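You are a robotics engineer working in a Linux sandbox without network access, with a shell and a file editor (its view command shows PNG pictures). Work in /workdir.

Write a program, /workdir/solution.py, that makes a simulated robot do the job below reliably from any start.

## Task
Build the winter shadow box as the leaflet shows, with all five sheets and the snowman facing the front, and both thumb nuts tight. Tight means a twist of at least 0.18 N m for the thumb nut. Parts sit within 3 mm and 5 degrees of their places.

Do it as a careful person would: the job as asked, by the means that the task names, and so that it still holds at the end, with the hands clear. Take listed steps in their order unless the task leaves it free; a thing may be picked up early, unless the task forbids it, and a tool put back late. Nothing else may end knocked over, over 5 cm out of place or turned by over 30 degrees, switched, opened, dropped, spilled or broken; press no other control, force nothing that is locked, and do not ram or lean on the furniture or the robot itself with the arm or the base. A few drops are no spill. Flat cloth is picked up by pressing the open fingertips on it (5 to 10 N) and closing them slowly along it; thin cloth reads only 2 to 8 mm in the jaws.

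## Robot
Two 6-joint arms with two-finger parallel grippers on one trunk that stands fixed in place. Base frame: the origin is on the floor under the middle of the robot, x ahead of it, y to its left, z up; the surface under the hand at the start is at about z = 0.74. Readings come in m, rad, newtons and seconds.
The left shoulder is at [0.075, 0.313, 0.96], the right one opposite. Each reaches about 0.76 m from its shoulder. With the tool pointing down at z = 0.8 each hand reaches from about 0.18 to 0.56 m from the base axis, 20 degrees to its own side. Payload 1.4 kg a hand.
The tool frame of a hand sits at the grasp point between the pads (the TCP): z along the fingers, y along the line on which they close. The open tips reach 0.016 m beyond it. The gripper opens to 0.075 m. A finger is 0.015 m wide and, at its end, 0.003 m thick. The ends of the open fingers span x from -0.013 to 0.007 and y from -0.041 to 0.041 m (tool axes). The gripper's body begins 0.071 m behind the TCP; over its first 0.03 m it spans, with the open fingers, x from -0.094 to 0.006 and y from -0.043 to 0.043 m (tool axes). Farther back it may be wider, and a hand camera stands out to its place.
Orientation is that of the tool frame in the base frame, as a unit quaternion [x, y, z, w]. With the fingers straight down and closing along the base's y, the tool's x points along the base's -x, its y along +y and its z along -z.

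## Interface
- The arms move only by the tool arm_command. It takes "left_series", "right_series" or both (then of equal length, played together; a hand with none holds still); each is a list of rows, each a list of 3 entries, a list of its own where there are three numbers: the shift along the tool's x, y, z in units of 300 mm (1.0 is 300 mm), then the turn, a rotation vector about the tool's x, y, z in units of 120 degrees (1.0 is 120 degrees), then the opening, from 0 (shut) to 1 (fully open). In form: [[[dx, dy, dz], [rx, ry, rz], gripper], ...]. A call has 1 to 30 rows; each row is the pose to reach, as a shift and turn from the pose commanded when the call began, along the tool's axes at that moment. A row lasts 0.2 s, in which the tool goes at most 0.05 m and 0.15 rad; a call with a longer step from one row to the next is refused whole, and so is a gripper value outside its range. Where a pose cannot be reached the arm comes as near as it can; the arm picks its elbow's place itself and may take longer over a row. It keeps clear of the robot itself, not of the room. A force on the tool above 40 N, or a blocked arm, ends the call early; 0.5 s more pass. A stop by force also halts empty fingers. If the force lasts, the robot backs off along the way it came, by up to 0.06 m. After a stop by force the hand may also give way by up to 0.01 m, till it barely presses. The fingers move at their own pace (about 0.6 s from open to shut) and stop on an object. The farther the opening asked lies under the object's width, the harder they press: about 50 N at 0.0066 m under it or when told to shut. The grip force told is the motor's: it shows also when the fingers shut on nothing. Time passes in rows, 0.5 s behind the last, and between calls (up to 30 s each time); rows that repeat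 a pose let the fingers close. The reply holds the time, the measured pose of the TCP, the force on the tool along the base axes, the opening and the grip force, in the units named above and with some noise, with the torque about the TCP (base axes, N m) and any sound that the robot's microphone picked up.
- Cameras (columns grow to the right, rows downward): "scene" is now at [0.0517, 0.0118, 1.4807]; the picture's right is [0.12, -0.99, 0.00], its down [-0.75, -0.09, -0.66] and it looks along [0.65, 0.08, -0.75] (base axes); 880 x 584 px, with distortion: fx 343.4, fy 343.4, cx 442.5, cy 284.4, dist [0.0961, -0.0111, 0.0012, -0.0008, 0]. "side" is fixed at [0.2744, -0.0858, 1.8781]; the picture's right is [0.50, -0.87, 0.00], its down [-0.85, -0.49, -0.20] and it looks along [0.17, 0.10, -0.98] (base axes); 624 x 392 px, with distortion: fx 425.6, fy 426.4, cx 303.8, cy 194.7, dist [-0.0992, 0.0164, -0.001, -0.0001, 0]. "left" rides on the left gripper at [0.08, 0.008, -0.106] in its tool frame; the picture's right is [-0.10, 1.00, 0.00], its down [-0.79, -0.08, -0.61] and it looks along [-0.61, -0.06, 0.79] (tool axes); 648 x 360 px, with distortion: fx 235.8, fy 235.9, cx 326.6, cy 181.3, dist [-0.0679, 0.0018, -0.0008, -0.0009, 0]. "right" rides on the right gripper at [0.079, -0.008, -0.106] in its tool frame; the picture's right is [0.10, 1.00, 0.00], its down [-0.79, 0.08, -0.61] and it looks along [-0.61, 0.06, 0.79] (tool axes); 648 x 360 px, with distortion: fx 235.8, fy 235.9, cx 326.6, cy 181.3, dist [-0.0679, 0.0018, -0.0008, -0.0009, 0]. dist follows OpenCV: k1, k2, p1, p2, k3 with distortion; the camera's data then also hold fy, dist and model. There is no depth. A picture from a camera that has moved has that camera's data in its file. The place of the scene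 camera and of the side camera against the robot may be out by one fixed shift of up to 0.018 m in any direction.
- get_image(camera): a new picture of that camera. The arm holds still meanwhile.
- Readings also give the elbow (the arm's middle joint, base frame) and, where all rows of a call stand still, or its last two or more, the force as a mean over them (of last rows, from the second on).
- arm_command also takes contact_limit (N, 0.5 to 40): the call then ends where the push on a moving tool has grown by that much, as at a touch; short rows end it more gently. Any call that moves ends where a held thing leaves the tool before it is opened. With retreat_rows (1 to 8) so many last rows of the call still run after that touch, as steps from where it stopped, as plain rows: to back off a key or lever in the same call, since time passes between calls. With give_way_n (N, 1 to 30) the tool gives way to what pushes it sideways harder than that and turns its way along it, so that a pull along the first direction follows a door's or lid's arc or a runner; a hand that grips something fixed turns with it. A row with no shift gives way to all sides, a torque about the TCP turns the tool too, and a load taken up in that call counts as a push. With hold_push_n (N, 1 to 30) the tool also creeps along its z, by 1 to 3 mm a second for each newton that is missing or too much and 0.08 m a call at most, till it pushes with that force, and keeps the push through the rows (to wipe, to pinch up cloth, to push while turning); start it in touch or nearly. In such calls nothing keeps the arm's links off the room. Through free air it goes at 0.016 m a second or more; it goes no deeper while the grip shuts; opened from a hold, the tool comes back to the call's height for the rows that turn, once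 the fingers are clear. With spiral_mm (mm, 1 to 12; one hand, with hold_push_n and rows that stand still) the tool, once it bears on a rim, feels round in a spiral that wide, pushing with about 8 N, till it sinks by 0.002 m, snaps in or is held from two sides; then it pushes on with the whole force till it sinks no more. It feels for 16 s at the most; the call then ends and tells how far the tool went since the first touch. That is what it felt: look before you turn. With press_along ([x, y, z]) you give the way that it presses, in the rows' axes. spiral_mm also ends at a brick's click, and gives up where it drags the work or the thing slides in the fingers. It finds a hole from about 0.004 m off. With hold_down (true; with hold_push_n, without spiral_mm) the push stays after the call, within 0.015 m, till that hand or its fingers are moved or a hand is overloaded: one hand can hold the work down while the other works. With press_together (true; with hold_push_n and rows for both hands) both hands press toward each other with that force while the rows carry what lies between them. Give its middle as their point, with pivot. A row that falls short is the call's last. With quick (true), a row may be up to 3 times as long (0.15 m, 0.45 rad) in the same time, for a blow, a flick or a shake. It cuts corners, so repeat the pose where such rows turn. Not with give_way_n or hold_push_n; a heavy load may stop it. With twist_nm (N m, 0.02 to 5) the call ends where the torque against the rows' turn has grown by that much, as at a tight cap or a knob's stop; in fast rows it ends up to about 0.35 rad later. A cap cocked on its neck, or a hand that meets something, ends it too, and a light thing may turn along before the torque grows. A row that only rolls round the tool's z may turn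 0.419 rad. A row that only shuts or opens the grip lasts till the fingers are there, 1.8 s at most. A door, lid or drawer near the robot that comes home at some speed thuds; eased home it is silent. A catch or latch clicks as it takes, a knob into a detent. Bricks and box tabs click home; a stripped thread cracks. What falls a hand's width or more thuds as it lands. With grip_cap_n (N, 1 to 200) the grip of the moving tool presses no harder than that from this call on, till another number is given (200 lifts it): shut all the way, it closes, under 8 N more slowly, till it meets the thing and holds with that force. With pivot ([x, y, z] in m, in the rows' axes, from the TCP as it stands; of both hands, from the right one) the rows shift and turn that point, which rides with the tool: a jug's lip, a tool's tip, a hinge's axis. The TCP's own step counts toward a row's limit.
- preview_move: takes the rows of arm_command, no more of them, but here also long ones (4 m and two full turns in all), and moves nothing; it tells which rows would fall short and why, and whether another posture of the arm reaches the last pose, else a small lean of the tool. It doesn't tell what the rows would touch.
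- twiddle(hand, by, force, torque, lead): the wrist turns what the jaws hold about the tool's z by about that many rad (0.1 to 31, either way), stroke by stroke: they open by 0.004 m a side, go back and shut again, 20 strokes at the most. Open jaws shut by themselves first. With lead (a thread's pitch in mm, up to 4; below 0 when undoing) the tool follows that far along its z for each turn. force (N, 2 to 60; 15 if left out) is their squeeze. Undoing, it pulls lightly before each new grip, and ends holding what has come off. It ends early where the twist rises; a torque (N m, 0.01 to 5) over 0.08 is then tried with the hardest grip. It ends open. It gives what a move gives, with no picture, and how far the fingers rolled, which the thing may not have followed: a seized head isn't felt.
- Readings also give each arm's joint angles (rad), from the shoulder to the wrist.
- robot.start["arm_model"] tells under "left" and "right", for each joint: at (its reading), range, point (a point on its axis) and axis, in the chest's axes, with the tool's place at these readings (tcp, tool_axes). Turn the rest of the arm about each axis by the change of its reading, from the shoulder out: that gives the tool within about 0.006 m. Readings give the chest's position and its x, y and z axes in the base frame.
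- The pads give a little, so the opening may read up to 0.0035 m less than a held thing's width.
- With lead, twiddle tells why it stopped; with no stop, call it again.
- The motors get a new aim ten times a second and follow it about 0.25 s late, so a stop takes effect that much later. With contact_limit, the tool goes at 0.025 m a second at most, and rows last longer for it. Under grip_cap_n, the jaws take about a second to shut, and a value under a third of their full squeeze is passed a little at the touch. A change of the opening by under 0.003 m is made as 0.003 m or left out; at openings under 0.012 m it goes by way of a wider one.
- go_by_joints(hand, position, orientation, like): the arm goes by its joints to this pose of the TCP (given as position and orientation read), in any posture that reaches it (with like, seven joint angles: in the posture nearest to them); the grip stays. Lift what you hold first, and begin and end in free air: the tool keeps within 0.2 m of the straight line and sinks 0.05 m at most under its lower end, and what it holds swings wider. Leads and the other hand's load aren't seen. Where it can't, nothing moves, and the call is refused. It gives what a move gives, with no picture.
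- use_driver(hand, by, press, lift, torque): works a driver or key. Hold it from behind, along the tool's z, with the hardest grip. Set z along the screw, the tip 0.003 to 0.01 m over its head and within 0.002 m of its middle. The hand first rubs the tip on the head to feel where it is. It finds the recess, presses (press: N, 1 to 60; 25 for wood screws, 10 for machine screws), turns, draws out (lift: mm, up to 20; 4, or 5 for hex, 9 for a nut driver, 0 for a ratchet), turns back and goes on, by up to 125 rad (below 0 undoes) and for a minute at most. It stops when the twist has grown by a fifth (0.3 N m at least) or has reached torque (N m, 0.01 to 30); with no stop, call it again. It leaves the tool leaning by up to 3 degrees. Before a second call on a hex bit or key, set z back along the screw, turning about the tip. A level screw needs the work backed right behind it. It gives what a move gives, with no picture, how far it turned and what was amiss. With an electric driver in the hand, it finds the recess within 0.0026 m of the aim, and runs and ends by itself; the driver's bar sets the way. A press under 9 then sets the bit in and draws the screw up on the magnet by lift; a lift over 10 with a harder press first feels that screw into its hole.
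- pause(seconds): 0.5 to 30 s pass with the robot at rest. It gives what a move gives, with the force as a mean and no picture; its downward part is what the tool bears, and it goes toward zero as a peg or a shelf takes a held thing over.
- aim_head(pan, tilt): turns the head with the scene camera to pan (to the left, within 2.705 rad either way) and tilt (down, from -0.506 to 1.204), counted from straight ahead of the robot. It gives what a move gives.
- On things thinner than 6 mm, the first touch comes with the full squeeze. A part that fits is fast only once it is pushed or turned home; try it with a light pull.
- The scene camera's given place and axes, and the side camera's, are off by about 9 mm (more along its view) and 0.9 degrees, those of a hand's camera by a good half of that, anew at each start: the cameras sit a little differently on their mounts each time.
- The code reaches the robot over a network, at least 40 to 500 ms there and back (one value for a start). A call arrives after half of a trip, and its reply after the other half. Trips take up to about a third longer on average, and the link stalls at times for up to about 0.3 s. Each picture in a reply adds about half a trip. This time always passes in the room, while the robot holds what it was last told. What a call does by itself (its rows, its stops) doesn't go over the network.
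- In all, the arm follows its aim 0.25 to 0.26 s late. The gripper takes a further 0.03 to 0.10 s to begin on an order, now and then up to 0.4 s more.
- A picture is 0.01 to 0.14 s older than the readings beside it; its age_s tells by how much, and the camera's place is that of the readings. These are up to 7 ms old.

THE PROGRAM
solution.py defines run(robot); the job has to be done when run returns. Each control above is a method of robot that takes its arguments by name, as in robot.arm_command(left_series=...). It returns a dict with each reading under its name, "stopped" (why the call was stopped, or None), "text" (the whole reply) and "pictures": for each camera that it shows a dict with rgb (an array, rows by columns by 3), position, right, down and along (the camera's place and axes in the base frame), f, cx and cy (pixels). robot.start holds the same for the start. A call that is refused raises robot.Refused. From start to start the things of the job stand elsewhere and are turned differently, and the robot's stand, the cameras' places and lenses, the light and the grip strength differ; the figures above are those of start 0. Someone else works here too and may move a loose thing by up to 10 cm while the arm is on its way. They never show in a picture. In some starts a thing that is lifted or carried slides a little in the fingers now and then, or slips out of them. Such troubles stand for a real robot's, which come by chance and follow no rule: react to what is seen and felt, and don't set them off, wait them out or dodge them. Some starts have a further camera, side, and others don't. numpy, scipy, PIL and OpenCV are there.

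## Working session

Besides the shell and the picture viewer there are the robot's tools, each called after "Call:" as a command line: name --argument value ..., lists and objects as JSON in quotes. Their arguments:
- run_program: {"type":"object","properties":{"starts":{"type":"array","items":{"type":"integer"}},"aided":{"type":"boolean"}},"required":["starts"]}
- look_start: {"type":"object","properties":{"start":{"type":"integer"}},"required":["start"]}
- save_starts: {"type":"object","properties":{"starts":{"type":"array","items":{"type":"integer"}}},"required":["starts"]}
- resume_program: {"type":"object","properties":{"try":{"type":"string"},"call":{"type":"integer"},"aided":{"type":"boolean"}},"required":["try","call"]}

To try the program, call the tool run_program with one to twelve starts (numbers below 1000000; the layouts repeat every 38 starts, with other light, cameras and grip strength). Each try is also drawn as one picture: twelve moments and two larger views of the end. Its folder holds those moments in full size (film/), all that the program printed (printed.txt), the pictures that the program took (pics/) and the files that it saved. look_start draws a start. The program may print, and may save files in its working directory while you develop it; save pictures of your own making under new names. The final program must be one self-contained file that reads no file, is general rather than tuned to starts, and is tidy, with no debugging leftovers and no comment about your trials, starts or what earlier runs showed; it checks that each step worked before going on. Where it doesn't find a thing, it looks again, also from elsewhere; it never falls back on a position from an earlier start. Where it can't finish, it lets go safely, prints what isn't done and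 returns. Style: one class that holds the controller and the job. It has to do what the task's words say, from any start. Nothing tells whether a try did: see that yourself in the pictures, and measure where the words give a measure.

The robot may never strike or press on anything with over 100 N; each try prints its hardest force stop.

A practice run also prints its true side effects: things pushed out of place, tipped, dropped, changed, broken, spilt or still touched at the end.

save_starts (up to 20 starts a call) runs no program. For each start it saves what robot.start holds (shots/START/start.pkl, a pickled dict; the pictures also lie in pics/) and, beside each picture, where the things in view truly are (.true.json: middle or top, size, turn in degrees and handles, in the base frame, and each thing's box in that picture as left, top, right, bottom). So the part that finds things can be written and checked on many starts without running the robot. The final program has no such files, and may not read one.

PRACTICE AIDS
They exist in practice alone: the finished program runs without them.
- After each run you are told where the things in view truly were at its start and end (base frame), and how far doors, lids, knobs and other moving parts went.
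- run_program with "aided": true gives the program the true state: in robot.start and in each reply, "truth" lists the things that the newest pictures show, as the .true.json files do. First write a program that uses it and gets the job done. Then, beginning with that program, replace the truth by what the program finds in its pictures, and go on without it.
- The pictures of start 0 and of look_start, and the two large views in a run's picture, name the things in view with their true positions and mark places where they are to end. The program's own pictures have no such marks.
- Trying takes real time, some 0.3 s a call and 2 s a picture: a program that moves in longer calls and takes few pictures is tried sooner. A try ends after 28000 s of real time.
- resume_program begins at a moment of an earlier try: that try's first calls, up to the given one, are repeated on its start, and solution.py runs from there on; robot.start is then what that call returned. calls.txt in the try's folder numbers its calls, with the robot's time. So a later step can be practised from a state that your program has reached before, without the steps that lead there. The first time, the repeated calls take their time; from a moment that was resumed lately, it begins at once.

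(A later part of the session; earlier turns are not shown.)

```bash
cd /workdir && cat src/b_model.py src/e_control.py
```

```text
# ---------------------------------------------------------------- the kit
# The box frame has its origin on the table under the middle of the shadow box, x to its back and y to its left.
# An outline is an array of rows: a point, the edge's direction there, and the way it must face to be seen.
# A solid is a box given as (pose, low corner, high corner).

BOARD_LOW, BOARD_HIGH = np.array([-116, -360, 0]) * MM, np.array([144, 360, 9]) * MM
BOARD_TOP, FLOOR_TOP, RING_TOP, WALL_TOP, ROOF_TOP, STUD_TOP = np.array([9, 21, 27.7, 123, 131, 141.5]) * MM
THREAD_TOP, THREAD_PITCH = 136.5 * MM, 1 * MM
WALL_MIDDLE, WALL_FRONT = 75.7 * MM, -32 * MM
STUDS = np.array([[20, 78.3], [20, -78.3]]) * MM
RINGS = {"snowman": np.array([-54, 40]) * MM, "fir": np.array([-54, -45]) * MM}
SLOTS = {"night sky": 60 * MM, "village": 40 * MM, "fir wood": 20 * MM, "snowdrift": 0.0, "front arch": -20 * MM}
RAILS_X, RAILS_Y = (np.arange(5) * 45 - 76) * MM, 235 * MM
SHEET_COLOURS = {"night sky": "blue", "village": "purple", "fir wood": "green", "snowdrift": "white", "front arch": "red"}


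def solid(low, high, T=None, scale=MM):
    return np.eye(4) if T is None else T, np.minimum(low, high) * scale, np.maximum(low, high) * scale


def moved_solids(T, solids):
    return [(T @ frame, low, high) for frame, low, high in solids]


def moved(T, outline):
    return np.hstack([apply(T, outline[:, :3]), outline[:, 3:6] @ T[:3, :3].T, outline[:, 6:] @ T[:3, :3].T])


def line(a, b, count, facing=(0, 0, 0), scale=MM):
    a, b = np.array(a) * scale, np.array(b) * scale
    points = a + (b - a) * ((np.arange(count) + 0.5) / count)[:, None]
    return np.hstack([points, np.tile(np.r_[unit(b - a), facing], (count, 1))])


def circle(centre, radius, count, facing=0):
    a = np.arange(count) * 2 * math.pi / count
    out = np.c_[np.cos(a), np.sin(a), 0 * a]
    return np.hstack([np.array(centre) + radius * out, np.cross([0, 0, 1], out), facing * out])


def frame_model():
    """Outline and solids of the shadow box's frame."""
    edges = [line((-74, -90, 21), (-74, 90, 21), 24), line((73.5, -60, 21), (73.5, 60, 21), 16)]
    solids = [solid((-74, -90, 9), (74, 90, 21))]
    for s in (1, -1):
        solids += [solid((-32, s * 73.5, 21), (72, s * 87, 123)), solid((-31, s * 64.5, 21), (71, s * 73.5, 122.5))]
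        edges += [line((-74, s * 90, 21), (-40, s * 90, 21), 5), line((-32, s * 87, 123), (72, s * 87, 123), 20)]
        for x, tooth in ((-32, -31), (72, 71)):
            edges += [line((x, s * 87, 21), (x, s * 87, 123), 18), line((x, s * 74, 123), (x, s * 87, 123), 3),
                      line((tooth, s * 64.5, 21), (tooth, s * 64.5, 111), 14)]
        for x in (slot / MM for slot in SLOTS.values()):
            edges.append(line((x - 3, s * 73.5, 123), (x + 3, s * 73.5, 123), 2))
            for e in (1, -1):
                edges += [line((x + e * 2.17, s * 64.5, 24), (x + e * 2.17, s * 64.5, 105), 10, (0, -s, 0)),
                          line((x + e * 4.2, s * 66.5, 123), (x + e * 4.2, s * 71.5, 123), 2)]
            if x < 50:
                edges.append(line((x + 6.2, s * 64.5, 123), (x + 13.8, s * 64.5, 123), 3))
    for x, y in RINGS.values():
        edges += [circle((x, y, RING_TOP), 17.2 * MM, 24), circle((x, y, RING_TOP), 13.55 * MM, 20)]
    return np.vstack(edges), solids


def board_model():
    """Outline and solids of the board with its rails."""
    edges = [line((x, -360, 9), (x, 360, 9), 60) for x in (-115.8, 143.6)]
    edges += [line((-116, y, 9), (144, y, 9), 24) for y in (-360, 360)]
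    solids = [solid(BOARD_LOW, BOARD_HIGH, scale=1)]
    for x in RAILS_X / MM:
        edges += [line((x - 8.3, 175, z), (x - 8.3, 295, z), 10) for z in (9, 22)]
        solids.append(solid((x - 8.3, 174.5, 9), (x + 8.3, 295.5, 22)))
    return np.vstack(edges), solids


FRAME_OUTLINE, FRAME_SOLIDS = frame_model()
BOARD_OUTLINE, BOARD_SOLIDS = board_model()
BODY = [solid((-200, -500, 0), (160, 500, 840)), solid((-200, -500, 0), (140, 500, 885)),
        solid((-50, 230, 0), (130, 370, 990)), solid((-50, -230, 0), (130, -370, 990))]


def finger_outline(opening):
    """The fingers' outline as their own hand's camera sees it."""
    edges = []
    for s in (1, -1):
        def at(x, thick, z):
            return np.array([x, s * (opening / MM / 2 + thick), z])

        tip, heel = at(5.6, 2.56, 15.8), at(-8.1, 0, 16)
        kink = at(5.07, 7.49, -10)
        for a, b, count in ((tip, kink, 12), (kink, at(5.55, 23.65, -50), 16), (heel, at(-46.6, 1.83, -30), 14),
                            (at(6, 0, 16), heel, 5), (tip, at(5.6, 0, 15.8), 3)):
            edges.append(line(a + 0.18 * (b - a), b - 0.12 * (b - a), count))
    return np.vstack(edges)


def ball(centre, radius, low, high, colour):
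    angles = np.linspace(*np.arcsin(np.clip((np.array([low, high]) - centre) / radius, -1, 1)), 9)[:-1]
    return [(radius * math.cos(a), centre + radius * math.sin(a), colour) for a in angles]


def band(radii, heights, lean=0.0, count=16):
    """Points on circles about z, each with a surface normal that leans up from the level by lean."""
    rings = [circle((0, 0, z * MM), r * MM, count, 1) for r, z in np.broadcast(radii, heights)]
    points = np.vstack(rings)
    return np.c_[points[:, :3], points[:, 6:8] * math.cos(lean), np.full(len(points), math.sin(lean))]


def turned_part(profile, **facts):
    """A solid of revolution about z, from rows of radius, height and the colour of the way to the next row."""
    rim = np.array([row[:2] for row in profile], float) * MM
    normals, colours = unit(np.diff(rim, axis=0)[:, ::-1] * [1, -1]), [row[2] for row in profile]
    levels = np.arange(rim[0, 1] + 0.5 * MM, rim[-1, 1], 1.5 * MM)
    radii = np.interp(levels, rim[:, 1], rim[:, 0])

    def hidden(points, eye):
        way = (eye - points)[:, None]
        along = (levels - points[:, 2:]) / (way[..., 2] + 1e-9)
        passing = np.linalg.norm(points[:, None, :2] + along[..., None] * way[..., :2], axis=-1)
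        return ((along > 0) & (passing < radii - 0.35 * MM)).any(1)

    def outline(eye):
        bearing, out = math.atan2(eye[1], eye[0]), math.hypot(eye[0], eye[1])
        rows = [np.zeros((0, 9))]
        for k, (a, b, (nr, nz)) in enumerate(zip(rim, rim[1:], normals)):
            cosine = (nr * a[0] - nz * (eye[2] - a[1])) / (nr * out + 1e-12)
            for angle in (math.acos(cosine), -math.acos(cosine)) if abs(cosine) < 1 else ():
                ends = [rz(bearing + angle) @ [r, 0, z] for r, z in (a, b)]
                rows.append(line(*ends, max(1, round(np.linalg.norm(b - a) / (2 * MM))), scale=1))
            if k:
                ring = circle((0, 0, a[1]), a[0], max(6, round(a[0] / (0.4 * MM))))
                radial = ring[:, :2] @ eye[:2] / max(a[0], 1e-6) - a[0]
                below, above = (n[0] * radial + n[1] * (eye[2] - a[1]) > 0 for n in normals[k - 1:k + 1])
                rows.append(ring[(below | above) if colours[k - 1] != colours[k] else below != above])
        rows = np.vstack(rows)
        return rows[~hidden(rows[:, :3], eye)]

    radius, height = rim.max(0)
    step = np.linspace(rim[0, 1], height, 1 + math.ceil((height - rim[0, 1]) / 0.02))
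    widths = [radii[(levels > a) & (levels < b)].max() for a, b in zip(step, step[1:])]
    return SimpleNamespace(
        outline=outline, hidden=hidden, own=[], radius=radius, height=height, **facts,
        solids=[solid((-w, -w, a), (w, w, b), scale=1) for w, a, b in zip(widths, step, step[1:])])


def brick_outline(x, y, low, high, count):
    corners = [(-x, -y), (x, -y), (x, y), (-x, y)]
    return np.vstack([line((*a, z0), (*(a if z0 != z1 else b), z1), count if z0 == z1 else 2)
                      for a, b in zip(corners, corners[1:] + corners[:1])
                      for z0, z1 in ((low, low), (high, high), (low, high))])


def square_part(outline, solids, **facts):
    return SimpleNamespace(outline=lambda eye: outline, own=solids, solids=solids, **facts)


# A part's paint tells where each colour shows on it; its first colour is the one to look for.
# Its waist is the height of the place to grip, and its width the size across that place.
STUD = turned_part([(2.9, 123, "steel")] + ball(138.6, 2.9, 138.6, 141.5, "steel") + [(0, 141.5, "steel")])
SNOWMAN = turned_part(
    [(0, 0, "pink"), (12.6, 0, "pink"), (12.6, 7.2, "pink")] + ball(19, 13, 7.2, 30.6, "white")
    + ball(38.2, 9.5, 30.6, 45.9, "white")
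    + [(5.5, 45.9, "black"), (10, 45.9, "black"), (10, 48.1, "black"), (7.5, 48.1, "teal"), (7.5, 51, "teal"),
       (6.5, 51, "black"), (6.5, 59, "black"), (0, 59, "black")],
    paint={"pink": np.vstack([band(12.6, [1.5, 5]), band(8, 0, -math.pi / 2)]),
           "white": np.vstack([band(12.5, [17, 23], 0.2), band(9, 37)]),
           "black": np.vstack([band(6.5, [53, 57]), band(4, 59, math.pi / 2)])},
    waist=19 * MM, width=26 * MM, lying=(95 * DEG, 12.6 * MM))
FIR = turned_part(
    [(0, 0, "yellow"), (12.8, 0, "yellow"), (12.8, 7, "yellow"), (3.5, 7, "brown"), (3.5, 13, "green"),
     (14.4, 13, "green"), (14.4, 21.1, "green"), (8.9, 28.4, "green"), (11.4, 28.4, "green"), (11.4, 36.2, "green"),
     (6.9, 42, "green"), (8.1, 42, "green"), (0, 61, "green")],
    paint={"green": np.vstack([band(14, [15, 20]), band([10.5, 11, 6.5, 3], [25, 33, 44, 52], 0.4)]),
           "yellow": np.vstack([band(12.6, [1.5, 5], -0.7), band(8, 0, -math.pi / 2)])},
    waist=18 * MM, width=28.5 * MM, lying=(101 * DEG, 14.2 * MM))
NUT = turned_part(
    [(0, 0, "brass"), (6.2, 0, "brass"), (6.2, 3.9, "brass"), (12.5, 3.9, "brass"), (12.5, 12.8, "face"),
     (2.9, 12.8, "hole"), (0, 12.8, "hole")],
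    paint={"yellow": np.vstack([band([6, 11], 13, math.pi / 2), band(12.7, [6, 11])]),
           "not yellow": band(19, 8, math.pi / 2)},
    waist=9 * MM, width=25.6 * MM, lying=None)
ROOF = square_part(
    np.vstack([brick_outline(56, 92, 0, 8, 16), brick_outline(9, 17.2, 8, 30, 5)]
              + [circle(np.array([0, y, 8]) * MM, 3.7 * MM, 10) for y in (-78, 78)]),
    [solid((-56, -92, 0), (56, 92, 8)), solid((-9, -17.2, 8), (9, 17.2, 30))],
    paint={"red": np.vstack([band([3, 8], 30, math.pi / 2), band(9, [14, 24])]),
           "white": band([42, 52], 8, math.pi / 2)},
    waist=21 * MM, lying=None)
SHEET = square_part(brick_outline(2, 70, 0, 100, 16), [solid((-2, -70, 0), (2, 70, 100))], waist=94 * MM, width=4 * MM)
NOSE = np.array([(r, 0, 38) for r in (10.5, 11.5, 12.5, 13.5)]) * MM
BUTTON = np.array([(12.6, 0, 23)]) * MM
FIGURES, NUTS = ("snowman", "fir"), ("first nut", "second nut")
PARTS = {"snowman": SNOWMAN, "fir": FIR, "roof": ROOF, **dict.fromkeys(NUTS, NUT), **dict.fromkeys(SLOTS, SHEET)}


# The poses against the box in which each part is in its place.
SEATS = {**{name: [pose((x, y, FLOOR_TOP), rz(math.pi))] for name, (x, y) in RINGS.items()},
         **{name: [pose((x, 0, FLOOR_TOP))] for name, x in SLOTS.items()},
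         "roof": [pose((STUDS[0, 0], 0, WALL_TOP), rz(turn)) for turn in (0, math.pi)],
         **{name: [pose((x, y, ROOF_TOP))] for name, (x, y) in zip(NUTS, STUDS)}}


def patch(xs, ys, z):
    return np.array([(x * MM, y * MM, z * MM, 0, 0, 1) for x in xs for y in ys])


BOX_PAINT = {"wood": np.vstack([patch([-108, -96], range(-350, 351, 50), 9), patch([-80, -40, 0], [-350, 350], 9)]),
             "not wood": np.vstack([patch([-126, -140], range(-350, 351, 50), 0), patch([-80, -40, 0], [-372, 372], 0)]),
             "white": patch([-66, -20, 20, 60], [-15, 15], 21)}


def box_outline(eye, roof):
    """The outline of the frame with its studs, and of the roof if that has a pose."""
    studs = [moved(pose((x, y, 0)), STUD.outline(eye - [x, y, 0])[::2]) for x, y in STUDS]
    return np.vstack([FRAME_OUTLINE, *studs, *([] if roof is None else [moved(roof, ROOF.outline(eye))] * 2)])


def lies(T):
    return T[2, 2] < 0.7


def closest_twin(part, T, other):
    """Of the poses that look like T, the one that is turned most like the other."""
    turns = (0, math.pi) if part.own else np.arange(360) * DEG
    return T @ pose(R=max((rz(a) for a in turns), key=lambda R: np.sum(T[:3, :3] @ R * other[:3, :3])))

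# ---------------------------------------------------------------- the controller and the job

# The calibration holds for each arm: joint offsets, joint play, the shoulder's twist and the camera's twist.
# Behind both arms stand x, y and yaw of the box.
BLOCK = {"left": 0, "right": 24}
ARM_MEAN = np.r_[np.zeros(6), -3e-3, -1.7e-3, -0.5e-3, np.zeros(15)]
ARM_SPREAD = np.r_[0.012, 0.02, 0.02, 0.06, 0.05, 0.03, [0.7e-3] * 6, [0.015] * 3, [0.02] * 3, [0.005] * 3, [0.008] * 3]
PINCH = np.array([-1, 0, 9]) * MM
WORK_X = 0.385
STROKE_YAWS = np.arange(-180, 181, 4) * DEG
GRIP_FORCE = {**dict.fromkeys(PARTS, 30), **dict.fromkeys(FIGURES + NUTS, 15)}


class Trouble(Exception):
    """A step cannot be done from where things are now."""


class Moved(Trouble):
    """A thing is not where the plan had it; one that is named has to be searched for."""


class Dropped(Trouble):
    """The named thing has slipped out of the fingers."""


class ShadowBoxBuilder:
    def __init__(self, robot):
        self.robot = robot
        self.reading = robot.start
        self.table = 0.74
        self.state = np.r_[ARM_MEAN, ARM_MEAN, 1.0, 0, 0]
        self.doubt = np.diag(np.r_[ARM_SPREAD, ARM_SPREAD, 1e-4, 1e-4, 1e-4] ** 2)
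        self.arms = {}
        for hand in SIDE:
            tool = self.read_tool(hand)
            self.arms[hand] = SimpleNamespace(
                sent=tool, q=self.read_joints(hand), play=np.zeros(6), strain=np.zeros(6), lag=LAG.copy(), plan=None,
                jaw=self.opening(hand), eye=inv(tool) @ make_view(robot.start["pictures"][hand]).pose)
        self.things = {}
        self.done = []
        self.face_known = False
        self.back = math.inf
        self.home_of_box = None
        self.random = np.random.default_rng(0)

    # ------------------------------------------------------------ readings and calibration

    def read_tool(self, hand):
        return pose(self.reading[hand + "_position"],
                    Rotation.from_quat(self.reading[hand + "_orientation"]).as_matrix())

    def read_joints(self, hand):
        """The motors' angles, sharpened by the finer reading of the tool's pose."""
        q = np.delete(self.reading[hand + "_joint angles"], 2)
        T, points, axes = skeleton(hand, q)
        weights = np.repeat([5.0, 0.8], 3)
        rows = np.vstack([jacobian(T, points, axes) * weights[:, None], np.eye(6)])
        miss = untwist(inv(T) @ self.read_tool(hand)) * weights
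        return q + np.linalg.lstsq(rows, np.r_[miss, np.zeros(6)], rcond=None)[0]

    def opening(self, hand):
        return self.reading[hand + "_opening"]

    def errors(self, hand):
        return self.state[BLOCK[hand]:BLOCK[hand] + 24].reshape(4, 6)

    def mount(self, hand):
        shoulder = pose(SHOULDER * [1, SIDE[hand], 1])
        return shoulder @ twist(self.errors(hand)[2]) @ inv(shoulder)

    def joints(self, hand):
        """The joints' true angles."""
        arm, (offsets, play) = self.arms[hand], self.errors(hand)[:2]
        return arm.q + offsets + sag(hand, arm.q) + play * arm.play

    def tool(self, hand, q=None):
        return self.mount(hand) @ forward(hand, self.joints(hand) if q is None else q)

    def eye(self, hand):
        return self.arms[hand].eye @ twist(self.errors(hand)[3])

    def solve(self, hand, T):
        return inverse(hand, inv(self.mount(hand)) @ T)

    def reserve(self, hand, T):
        """The room that the joints have left at a tool pose; below zero it is out of reach."""
        return slack(self.solve(hand, T) - self.errors(hand)[0]) - 0.03

    @property
    def box(self):
        return pose((self.state[48], self.state[49], self.table), rz(self.state[50]))

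    def learn(self, measure, noise):
        """One step of an iterated Kalman filter; measure() gives the miss and its slope at the present state."""
        before = self.state.copy()
        for _ in range(3):
            miss, slope = measure()
            gain = self.doubt @ slope.T @ np.linalg.inv(slope @ self.doubt @ slope.T + noise)
            self.state = before + gain @ (miss + slope @ (self.state - before))
        self.doubt = self.doubt - gain @ slope @ self.doubt
        self.doubt = (self.doubt + self.doubt.T) / 2

    def loosen_box(self, shift, turn):
        self.doubt[48:, 48:] += np.diag([shift, shift, turn]) ** 2

    def box_in_camera(self, hand):
        """Where the hand's camera should see the box, and how that twists with the state."""
        first, mount, box = BLOCK[hand], self.mount(hand), self.box
        T, points, axes = skeleton(hand, self.joints(hand))
        camera = mount @ T @ self.eye(hand)
        slope = np.zeros((6, len(self.state)))
        joints = jacobian(box, apply(mount, points), axes @ mount[:3, :3].T)
        slope[:, first:first + 12] = -np.hstack([joints, joints * self.arms[hand].play])
        for column, frame in ((12, pose(apply(mount, points[0]))), (18, camera)):
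            slope[:3, first + column:first + column + 3] = -box[:3, :3].T @ frame[:3, :3]
            slope[:, first + column + 3:first + column + 6] = -jacobian(box, frame[:3, 3], frame[:3, :3].T)
        slope[:2, 48:50], slope[5, 50] = box[:2, :2].T, 1
        return inv(camera) @ box, slope

    # ------------------------------------------------------------ moving

    def note(self, reply):
        self.reading = reply
        for hand, arm in self.arms.items():
            self.follow(arm, self.read_joints(hand))

    @staticmethod
    def follow(arm, q):
        arm.play, arm.q = np.clip(arm.play + (q - arm.q) / PLAY, -1, 1), q

    def send(self, series, **options):
        """Plays poses, given as the readings count them, to the motors. Tells whether all of them ran."""
        rows = {}
        for hand, poses in series.items():
            arm = self.arms[hand]
            steps = [untwist(inv(arm.sent) @ T) for T in poses]
            rows[hand + "_series"] = [[list(step[:3] / 0.3), list(step[3:] / (120 * DEG)), min(1.0, arm.jaw / JAW)]
                                      for step in steps]
        reply = self.robot.arm_command(**rows, **options)
        self.note(reply)
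        for hand, poses in series.items():
            self.arms[hand].sent = poses[-1]
        complete = not reply["stopped"] and "short" not in reply["text"]
        if not complete:
            print("DBG stop", reply["stopped"], [l for l in reply["text"].split("\n") if l.split(":")[0] not in reply or "short" in l])
            for hand in series:
                self.regain(hand)
        for hand in SIDE:
            name = self.held(hand)
            if name and self.opening(hand) < 0.0015:
                self.put(name, self.where(name))
                raise Dropped(name)
        return complete

    def regain(self, hand):
        """After a call that ended early or steered itself, makes the commanded pose a known one again."""
        here = self.read_tool(hand)
        self.note(self.robot.go_by_joints(hand=hand, position=list(here[:3, 3]), like=self.reading[hand + "_joint angles"],
                                          orientation=list(Rotation.from_matrix(here[:3, :3]).as_quat())))
        self.arms[hand].sent, self.arms[hand].strain = here, np.zeros(6)

    def commands(self, hand, path, forces=None):
        """Motor angles that carry the joints along a path of true angles in spite of friction and play.

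        forces holds for each step the force, in the base frame, that the fingertips are to exert.
        """
        arm = self.arms[hand]
        offsets, play = self.errors(hand)[:2]
        lead = inverse(hand, arm.sent) - arm.q - arm.strain
        push = np.clip(lead / np.where(lead > 0, *arm.lag), -1, 1)
        last, result = self.joints(hand), []
        for k, q in enumerate(path):
            push, last = np.clip(push + (q - last) / 0.002, -1, 1), q
            arm.strain = np.zeros(6)
            if forces is not None:
                T, points, axes = skeleton(hand, q)
                arm.strain = np.cross(axes, apply(T, PINCH) - points) @ forces[k] / STIFFNESS
            lag = np.where(push > 0, *arm.lag) - play
            result.append(q - offsets - sag(hand, q - offsets) + push * lag + arm.strain)
        return result

    def play_out(self, commands, **options):
        """Sends motor angles for one hand or both, with rows put in between where a step is too long."""
        last = {hand: self.arms[hand].sent for hand in commands}
        series = {hand: [] for hand in commands}
        for row in zip(*commands.values()):
            goals = {hand: forward(hand, np.clip(q, Q_LOW, Q_HIGH)) for hand, q in zip(commands, row)}
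            ways = {hand: between(last[hand], goals[hand], 0.047, 0.14) for hand in commands}
            for hand, way in ways.items():
                series[hand] += way + way[-1:] * (max(map(len, ways.values())) - len(way))
            last = goals
        count = max(map(len, series.values()))
        return all(self.send({hand: poses[k:k + 30] for hand, poses in series.items()}, **options)
                   for k in range(0, count, 30))

    def drive(self, paths, forces=None, **options):
        commands = {hand: self.commands(hand, path, forces and forces[hand]) for hand, path in paths.items()}
        for hand, path in paths.items():
            for q in path[:-3]:
                self.follow(self.arms[hand], q - self.errors(hand)[0] - sag(hand, q))
        done = self.play_out(commands, **options)
        for hand, path in paths.items() if done and not forces else ():
            self.learn_lag(hand, np.diff(path, axis=0)[-4:])
        return done

    def learn_lag(self, hand, steps):
        """Notes how far friction keeps those joints behind that have just made their last steps in one direction."""
        arm = self.arms[hand]
        lead = inverse(hand, arm.sent) - arm.q
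        for lag, usual, way in zip(arm.lag, LAG, (1, -1)):
            steady = (way * steps > -1e-4).all(0) & (way * steps.sum(0) > 0.012)
            lag += 0.3 * steady * (np.clip(way * lead, 0.3 * usual, 2.5 * usual) - lag)

    def straight(self, hand, goal, step=0.012, force=None, start=None):
        """Moves the tool in a straight line, towards the end of it pushing with force if that is given."""
        way = between(self.tool(hand) if start is None else start, goal, step, 5 * step)
        way += way[-1:] * (1 if force is None else 3)
        if min(self.reserve(hand, T) for T in way) < -0.06:
            raise Trouble(f"the {hand} hand does not reach {goal[:3, 3].round(3)}")
        shares = np.clip(np.arange(4 - len(way), 4) / 3, 0, 1)
        return self.drive({hand: [self.solve(hand, T) for T in way]},
                          None if force is None else {hand: np.outer(shares, force)})

    def grip(self, hand, opening, force=200):
        self.arms[hand].jaw = opening
        self.send({hand: [self.arms[hand].sent]}, grip_cap_n=force)
        return self.opening(hand)

    def settle(self, hand, goal, point=PINCH, tolerance=0.7 * MM):
        """Brings a point that rides with the tool over its place at the goal.

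        A joint cannot creep, so the wrist's joints step back a little and come again to where they are needed.
        """
        arm, target, bias = self.arms[hand], apply(goal, point), np.zeros(6)
        for _ in range(5):
            here, q = self.tool(hand), self.joints(hand)
            miss = target - apply(here, point)
            if np.linalg.norm(miss[:2]) < tolerance and abs(miss[2]) < 3 * MM:
                return True
            _, points, axes = skeleton(hand, q)
            slope = np.cross(axes, apply(here, point) - points).T
            if np.linalg.norm(miss) > 4 * MM or np.linalg.svd(slope[:2, 3:5])[1][-1] < 0.07:
                self.straight(hand, goal, 0.004, start=shifted(goal, dz=0.008))
                continue
            change = np.zeros(6)
            change[3:5] = np.linalg.solve(slope[:2, 3:5], miss[:2])
            way = np.where(slope[2] > 0.03, -1, np.where(slope[2] < -0.03, 1, np.sign(change))) * (np.abs(change) > 1e-3)
            there = arm.q + way * (change * way + np.where(way > 0, *arm.lag) + bias)
            back = arm.q + way * (np.minimum(change * way, 0) - np.where(way < 0, *arm.lag) - 0.014)
            self.play_out({hand: [back, back, (back + 2 * there) / 3, there, there]})
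            bias += 0.6 * way * np.clip(q + change - self.joints(hand), -0.005, 0.005)
        return False
```

```bash
cd /workdir && cat src/c_vision.py src/d_colour.py src/f_look.py
```

```text
# ---------------------------------------------------------------- pictures

def make_view(picture):
    left, _, right = np.linalg.svd(np.array([picture["right"], picture["down"], picture["along"]], float).T)
    rgb = np.asarray(picture["rgb"])
    return SimpleNamespace(
        rgb=rgb, soft=cv2.GaussianBlur(np.sqrt(rgb.astype(np.float32) + 12), (0, 0), 0.6),
        pose=pose(picture["position"], left @ right), size=np.array(rgb.shape[1::-1]),
        focus=np.array([picture["f"], picture.get("fy", picture["f"])]),
        centre=np.array([picture["cx"], picture["cy"]]), dist=picture.get("dist", [0] * 5),
        covered=np.zeros(rgb.shape[:2], np.uint8))


def to_pixels(view, seen):
    """Pixels of points that are given in the camera's axes."""
    depth = np.maximum(seen[..., 2], 1e-3)
    x, y = np.clip(seen[..., 0] / depth, -2, 2), np.clip(seen[..., 1] / depth, -2, 2)
    k1, k2, p1, p2, k3 = view.dist
    r2 = np.minimum(x * x + y * y, 4.2)
    k = 1 + r2 * (k1 + r2 * (k2 + r2 * k3))
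    return np.stack([x * k + 2 * p1 * x * y + p2 * (r2 + 2 * x * x),
                     y * k + p1 * (r2 + 2 * y * y) + 2 * p2 * x * y], -1) * view.focus + view.centre


def project(view, points):
    return to_pixels(view, apply(inv(view.pose), points))


def rays(view, pixels):
    """Base-frame directions through the pixels."""
    pixels = np.asarray(pixels, float)
    seen = np.concatenate([(pixels - view.centre) / view.focus, np.ones_like(pixels[..., :1])], -1)
    for _ in range(20):
        seen[..., :2] += (pixels - to_pixels(view, seen)) / view.focus
    return unit(seen @ view.pose[:3, :3].T)


def at_height(view, pixels, z):
    way = rays(view, pixels)
    return view.pose[:3, 3] + way * (z - view.pose[2, 3]) / np.minimum(way[..., 2:], -1e-3)


def lookup(view, image, pixels):
    """Nearest-pixel values of a map; zero outside the picture."""
    index = np.rint(pixels).astype(int)
    inside = ((index >= 0) & (index < view.size)).all(-1)
    index = np.clip(index, 0, view.size - 1)
    return image[index[..., 1], index[..., 0]] * inside


def in_sight(view, points, solids=()):
    """Which points lie in the picture, hidden neither by the robot nor by one of the solids."""
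    seen = apply(inv(view.pose), points)
    pixels = to_pixels(view, seen)
    good = (seen[:, 2] > 0.02) & (np.abs(seen[:, :2]) < 1.8 * seen[:, 2:]).all(1)
    good &= ((pixels > 3) & (pixels < view.size - 4)).all(1) & (lookup(view, view.covered, pixels) == 0)
    for frame, low, high in solids:
        back = inv(frame)
        start = apply(back, points)
        way = apply(back, view.pose[:3, 3]) - start + 1e-12
        a, b = (low + 3e-4 - start) / way, (high - 3e-4 - start) / way
        enter, leave = np.minimum(a, b).max(1), np.maximum(a, b).min(1)
        good &= ~((enter < leave) & (leave > 0) & (enter < 1))
    return good


def cover(view, points, margin):
    """Marks the convex body with these corners as blocking the view."""
    seen = apply(inv(view.pose), points)
    seen = seen[seen[:, 2] > 0.005]
    if len(seen) > 2:
        hull = cv2.convexHull(np.rint(to_pixels(view, seen)).astype(np.int32))
        cv2.fillConvexPoly(view.covered, hull, 1)
        cv2.polylines(view.covered, [hull], True, 1, 2 * margin)


def visible(view, outline, solids):
    """The rows of an outline that show, with their pixels and the edges' normals in the picture."""
    facing = ((view.pose[:3, 3] - outline[:, :3]) * outline[:, 6:]).sum(1) >= 0
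    outline = outline[facing & in_sight(view, outline[:, :3], solids)]
    pixels = project(view, outline[:, :3])
    along = unit(project(view, outline[:, :3] + 1e-3 * outline[:, 3:6]) - pixels)
    return outline[:, :3], pixels, along[:, ::-1] * [1, -1]


def probe(view, pixels, normals, reach):
    """Distance along each normal to the likeliest edge within reach, and the weight that edge deserves."""
    steps = np.arange(-reach - 1, reach + 1.01, 0.5)
    profile = 0
    for aside in (-1, 0, 1):
        at = (pixels + aside * normals[:, ::-1] * [1, -1])[:, None] + normals[:, None] * steps[:, None]
        profile = profile + cv2.remap(view.soft, at.astype(np.float32), None, cv2.INTER_LINEAR,
                                      borderMode=cv2.BORDER_REPLICATE) / 3
    slope = np.linalg.norm(profile[:, 2:] - profile[:, :-2], axis=-1)
    before, middle, after, steps = slope[:, :-2], slope[:, 1:-1], slope[:, 2:], steps[2:-2]
    merit = ((middle > before) & (middle >= after)) * np.minimum(middle, 0.8) * np.exp(-1.4 * (steps / reach) ** 2)
    best = np.arange(len(pixels)), merit.argmax(1)
    bend = np.minimum(before[best] - 2 * middle[best] + after[best], -1e-6)
    offsets = steps[best[1]] + np.clip(0.25 * (before[best] - after[best]) / bend, -0.5, 0.5)
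    return offsets, np.clip((middle[best] - 0.08) / 0.25, 0, 1) * (merit[best] > 0)


def fit_pose(views, outline_of, start, spread_of_start, solids=(), own=(), reaches=(6, 4, 3, 2, 2)):
    """Fits a rigid thing to the edges in some views.

    outline_of(eye) gives its outline for a viewpoint in its own frame, own are its solids, and spread_of_start
    tells how far it may be from the start pose along and about its own axes.
    """
    T, prior = start, np.diag(1 / np.square(spread_of_start))
    found = SimpleNamespace(pose=start, match=0.0, count=0, information=np.zeros((6, 6)))
    for reach in reaches:
        rows = []
        for view in views:
            outline = moved(T, outline_of(apply(inv(T), view.pose[:3, 3])))
            points, pixels, normals = visible(view, outline, list(solids) + moved_solids(T, own))
            if len(points):
                pull = np.stack([((project(view, points + 1e-5 * axis) - pixels) * normals).sum(1) / 1e-5
                                 for axis in T[:3, :3].T], 1)
                rows.append(np.c_[pull, np.cross(apply(inv(T), points), pull), *probe(view, pixels, normals, reach)])
        if not rows:
            return found
        rows = np.vstack(rows)
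        J, offsets, strength = rows[:, :6], rows[:, 6], rows[:, 7]
        step, home = np.zeros(6), untwist(inv(T) @ start)
        for _ in range(6):
            miss = offsets - J @ step
            weights = strength / (1 + (4 * miss / reach) ** 2) ** 2
            information = J.T @ (J * weights[:, None])
            step = np.linalg.solve(information + prior, J.T @ (weights * offsets) + prior @ home)
        T = T @ twist(step)
        found = SimpleNamespace(pose=T, match=float(np.mean((np.abs(miss) < 0.8) & (strength > 0.1))),
                                count=len(J), information=information)
    return found


def edge_maps(view):
    """For eight directions of the normal, how much each pixel stands out as an edge."""
    soft = cv2.GaussianBlur(view.soft, (0, 0), 0.8)
    gx, gy = cv2.Sobel(soft, -1, 1, 0) / 8, cv2.Sobel(soft, -1, 0, 1) / 8
    maps = []
    for a in np.arange(8) * math.pi / 8:
        c, s = np.float32(math.cos(a)), np.float32(math.sin(a))
        edge = np.linalg.norm(gx * c + gy * s, axis=2) - 1.5 * np.linalg.norm(gy * c - gx * s, axis=2)
        edge = cv2.dilate(np.clip(edge, 0, 0.3) * (view.covered == 0), np.ones((3, 3), np.uint8))
        maps.append(cv2.GaussianBlur(edge, (0, 0), 1.5) - 0.7 * cv2.GaussianBlur(edge, (0, 0), 8))
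    return np.array(maps)


def edge_scores(view, maps, seen, normals):
    """The mean edge merit of each of several placings of the same outline points, given in the camera's axes."""
    bins = np.rint(np.arctan2(normals[:, 1], normals[:, 0]) * 8 / math.pi).astype(int) % 8
    pixels = to_pixels(view, seen)
    return sum(lookup(view, maps[k], pixels[:, bins == k]).sum(1) for k in range(8)) / max(1, len(bins))


def swings(view, outline, solids, span):
    """The few turns about the camera, of up to span, that bring an outline best onto the picture's edges."""
    points, _, normals = visible(view, outline, solids)
    across = np.arange(-span, span + 1e-6, 3 / view.focus[0])
    turns = np.array(list(itertools.product(across, across, np.linspace(-0.7, 0.7, 9) * span)))
    seen = np.einsum("nj,kij->kni", apply(inv(view.pose), points[::2]), Rotation.from_rotvec(turns).as_matrix())
    scores, best = edge_scores(view, edge_maps(view), seen, normals[::2]), []
    for _ in range(3):
        turn = turns[scores.argmax()]
        scores[np.linalg.norm((turns - turn) * [1, 1, 0.4], axis=1) < 5 / view.focus[0]] = -np.inf
        best.append(view.pose @ pose(R=rotv(turn)) @ inv(view.pose))
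    return best


def fit_box(view, box, solids, span=0.0, roof=None):
    """Fits the frame in a view; a search, as far round as span, goes by the board as well."""
    outline = box_outline(apply(inv(box), view.pose[:3, 3]), roof)
    if span:
        outline = np.vstack([outline, BOARD_OUTLINE])
    shifts = swings(view, moved(box, outline), solids, span) if span else [np.eye(4)]
    own = moved_solids(inv(box), solids)
    return max((fit_pose([view], lambda eye: outline, shift @ box, [0.02] * 3 + [0.08] * 3, own=own, reaches=reaches)
                for shift in shifts for reaches in ((6, 4, 3, 2, 2), (3, 3, 2, 2))), key=lambda fit: fit.match)


def ramp(value, zero, one):
    return np.clip((value - zero) / (one - zero), 0, 1)


def colour_maps(view):
    """For each of the kit's colours, how much each pixel has it."""
    red, green, blue = np.log(cv2.GaussianBlur(view.rgb.astype(np.float32), (0, 0), 0.6) + 6).transpose(2, 0, 1)
    warm, cold, free = red - green, blue - green, view.covered == 0
    grey = free & (np.abs(warm) < 0.2) & (np.abs(cold) < 0.2)
    if grey.mean() > 0.05:
        warm, cold = warm - np.median(warm[grey]), cold - np.median(cold[grey])
    light = green - np.median(green[free])
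    maps = {"pink": ramp(warm, 0.08, 0.35) * ramp(cold, -0.06, 0.1) * ramp(warm - cold, 0.8, 0.55)
            * ramp(warm - cold, -0.1, 0.05),
            "green": ramp(-warm, 0.2, 0.5) * ramp(-cold, 0.1, 0.3),
            "yellow": ramp(-cold, 0.55, 0.95) * ramp(warm, 0.6, 0.42) * ramp(warm, -0.1, 0.08),
            "red": ramp(warm - np.abs(cold), 0.5, 0.9),
            "blue": ramp(cold, 0.25, 0.5) * ramp(warm, 0.0, -0.2),
            "purple": ramp(cold, 0.3, 0.6) * ramp(warm, 0.0, 0.15),
            "white": ramp(np.hypot(warm, cold), 0.3, 0.15) * ramp(light, -0.7, 0.0),
            "black": ramp(light, -0.45, -0.95)}
    maps["wood"] = ramp(warm - cold, 0.15, 0.3) * ramp(warm - cold, 1.3, 0.9)
    maps.update({"not " + colour: 1 - maps[colour] for colour in ("yellow", "wood")})
    return {colour: (image * free).astype(np.float32) for colour, image in maps.items()}


def peaks(image, blur, least, count):
    """The pixels of the highest hills of a map."""
    soft = cv2.GaussianBlur(image, (0, 0), blur)
    rows, columns = np.nonzero((soft == cv2.dilate(soft, np.ones((int(4 * blur) | 1,) * 2))) & (soft > least))
    return np.c_[columns, rows][np.argsort(-soft[rows, columns])[:count]].astype(float)


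def paint_scores(view, maps, paint, poses):
    """How well a part's colours show at each of many poses, from 0 to 1."""
    seen, scores = inv(view.pose) @ poses, []
    for colour, dots in paint.items():
        points = np.einsum("nij,kj->nki", seen[:, :3, :3], dots[:, :3]) + seen[:, None, :3, 3]
        facing = np.maximum(-(np.einsum("nij,kj->nki", seen[:, :3, :3], dots[:, 3:]) * unit(points)).sum(-1), 0)
        shown = lookup(view, maps[colour], to_pixels(view, points))
        scores.append(((shown * facing).sum(1) + 0.3) / (facing.sum(1) + 0.6))
    return np.exp(np.mean(np.log(np.array(scores) + 0.01), 0))


def scatter(centre, span, count, turns):
    """Poses on a level grid round a point, with each of the given rotations."""
    steps = np.linspace(-span, span, count)
    poses = np.tile(np.eye(4), (len(turns), count, count, 1, 1))
    poses[..., :3, :3] = np.array(turns)[:, None, None]
    poses[..., :3, 3] = centre + np.stack(np.broadcast_arrays(steps[:, None], steps, 0.0), -1)
    return poses.reshape(-1, 4, 4)
    # ------------------------------------------------------------ looking

    def view_of(self, camera, picture):
        """A view whose pose is calibrated, and in which the robot's own parts are marked."""
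        view = make_view(picture)
        view.camera = camera
        if camera in SIDE:
            view.pose = self.tool(camera) @ self.eye(camera)
        self.mark_robot(view)
        return view

    def mark_robot(self, view):
        view.covered[:] = 0
        for hand in SIDE:
            T, own = self.tool(hand), hand == view.camera
            for block in hand_blocks(hand, self.opening(hand))[:9 if own else None]:
                cover(view, apply(T, spread(block, 0.03)), 3 if own else 5)
            if not own:
                joints = apply(self.mount(hand), skeleton(hand, self.joints(hand))[1])
                cube = 0.04 * np.array(list(itertools.product((-1, 1), repeat=3)))
                for a, b in zip(joints[1:4], joints[2:5]):
                    cover(view, np.vstack([a + cube, b + cube]), 2)

    def snap(self, camera):
        return self.view_of(camera, self.robot.get_image(camera=camera)["pictures"][camera])

    def calibrate_eye(self, hand):
        """Finds how the camera sits on its hand, from the outline of the open fingers."""
        view, outline = self.snap(hand), finger_outline(self.opening(hand))
        view.covered[:] = 0
        tool = self.tool(hand)
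        fits = [fit_pose([view], lambda eye: outline, tool @ pose(np.array(shift) * 4 * MM), [0.012] * 3 + [0.02] * 3,
                         reaches=(10, 7, 5, 3, 2, 2)) for shift in itertools.product((-1, 1), repeat=3)]
        best = max(fits, key=lambda fit: fit.match)
        if best.match < 0.8:
            return False
        seen = inv(view.pose) @ best.pose

        def measure():
            eye, slope = self.eye(hand), np.zeros((6, len(self.state)))
            slope[:3, BLOCK[hand] + 18:BLOCK[hand] + 21] = -eye[:3, :3]
            slope[:, BLOCK[hand] + 21:BLOCK[hand] + 24] = -jacobian(np.eye(4), eye[:3, 3], eye[:3, :3].T)
            return untwist(eye @ seen), slope

        self.learn(measure, 3 * np.linalg.inv(best.information + np.eye(6)))
        return True

    def sight_box(self, view, search=False):
        """Finds the box in a view and corrects the view's pose by it; a hand's view also teaches the calibration."""
        box, solids = self.box, self.solids()
        for span in (0.07,) if view.camera not in SIDE else (0.15,) if search else (0.0, 0.03):
            fit = fit_box(view, box, solids, span, self.things["roof"].pose if "roof" in self.done else None)
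            print('DBG sight', view.camera, span, round(fit.match,2), fit.count, untwist(inv(box) @ fit.pose)*1000)
            if fit.count < 120:
                return False
            if fit.match > 0.74:
                break
        else:
            return False
        seen = inv(view.pose) @ fit.pose
        view.pose = box @ inv(seen)
        if view.camera in SIDE:
            def measure():
                expected, slope = self.box_in_camera(view.camera)
                return untwist(inv(expected) @ seen), slope

            self.loosen_box(0.2 * MM, 0.5e-3)
            noise = 2 * np.linalg.inv(fit.information + np.eye(6)) + np.diag([0.5 * MM] * 3 + [0.002] * 3) ** 2
            self.learn(measure, noise)
            view.pose = self.box @ inv(seen)
        return True
```

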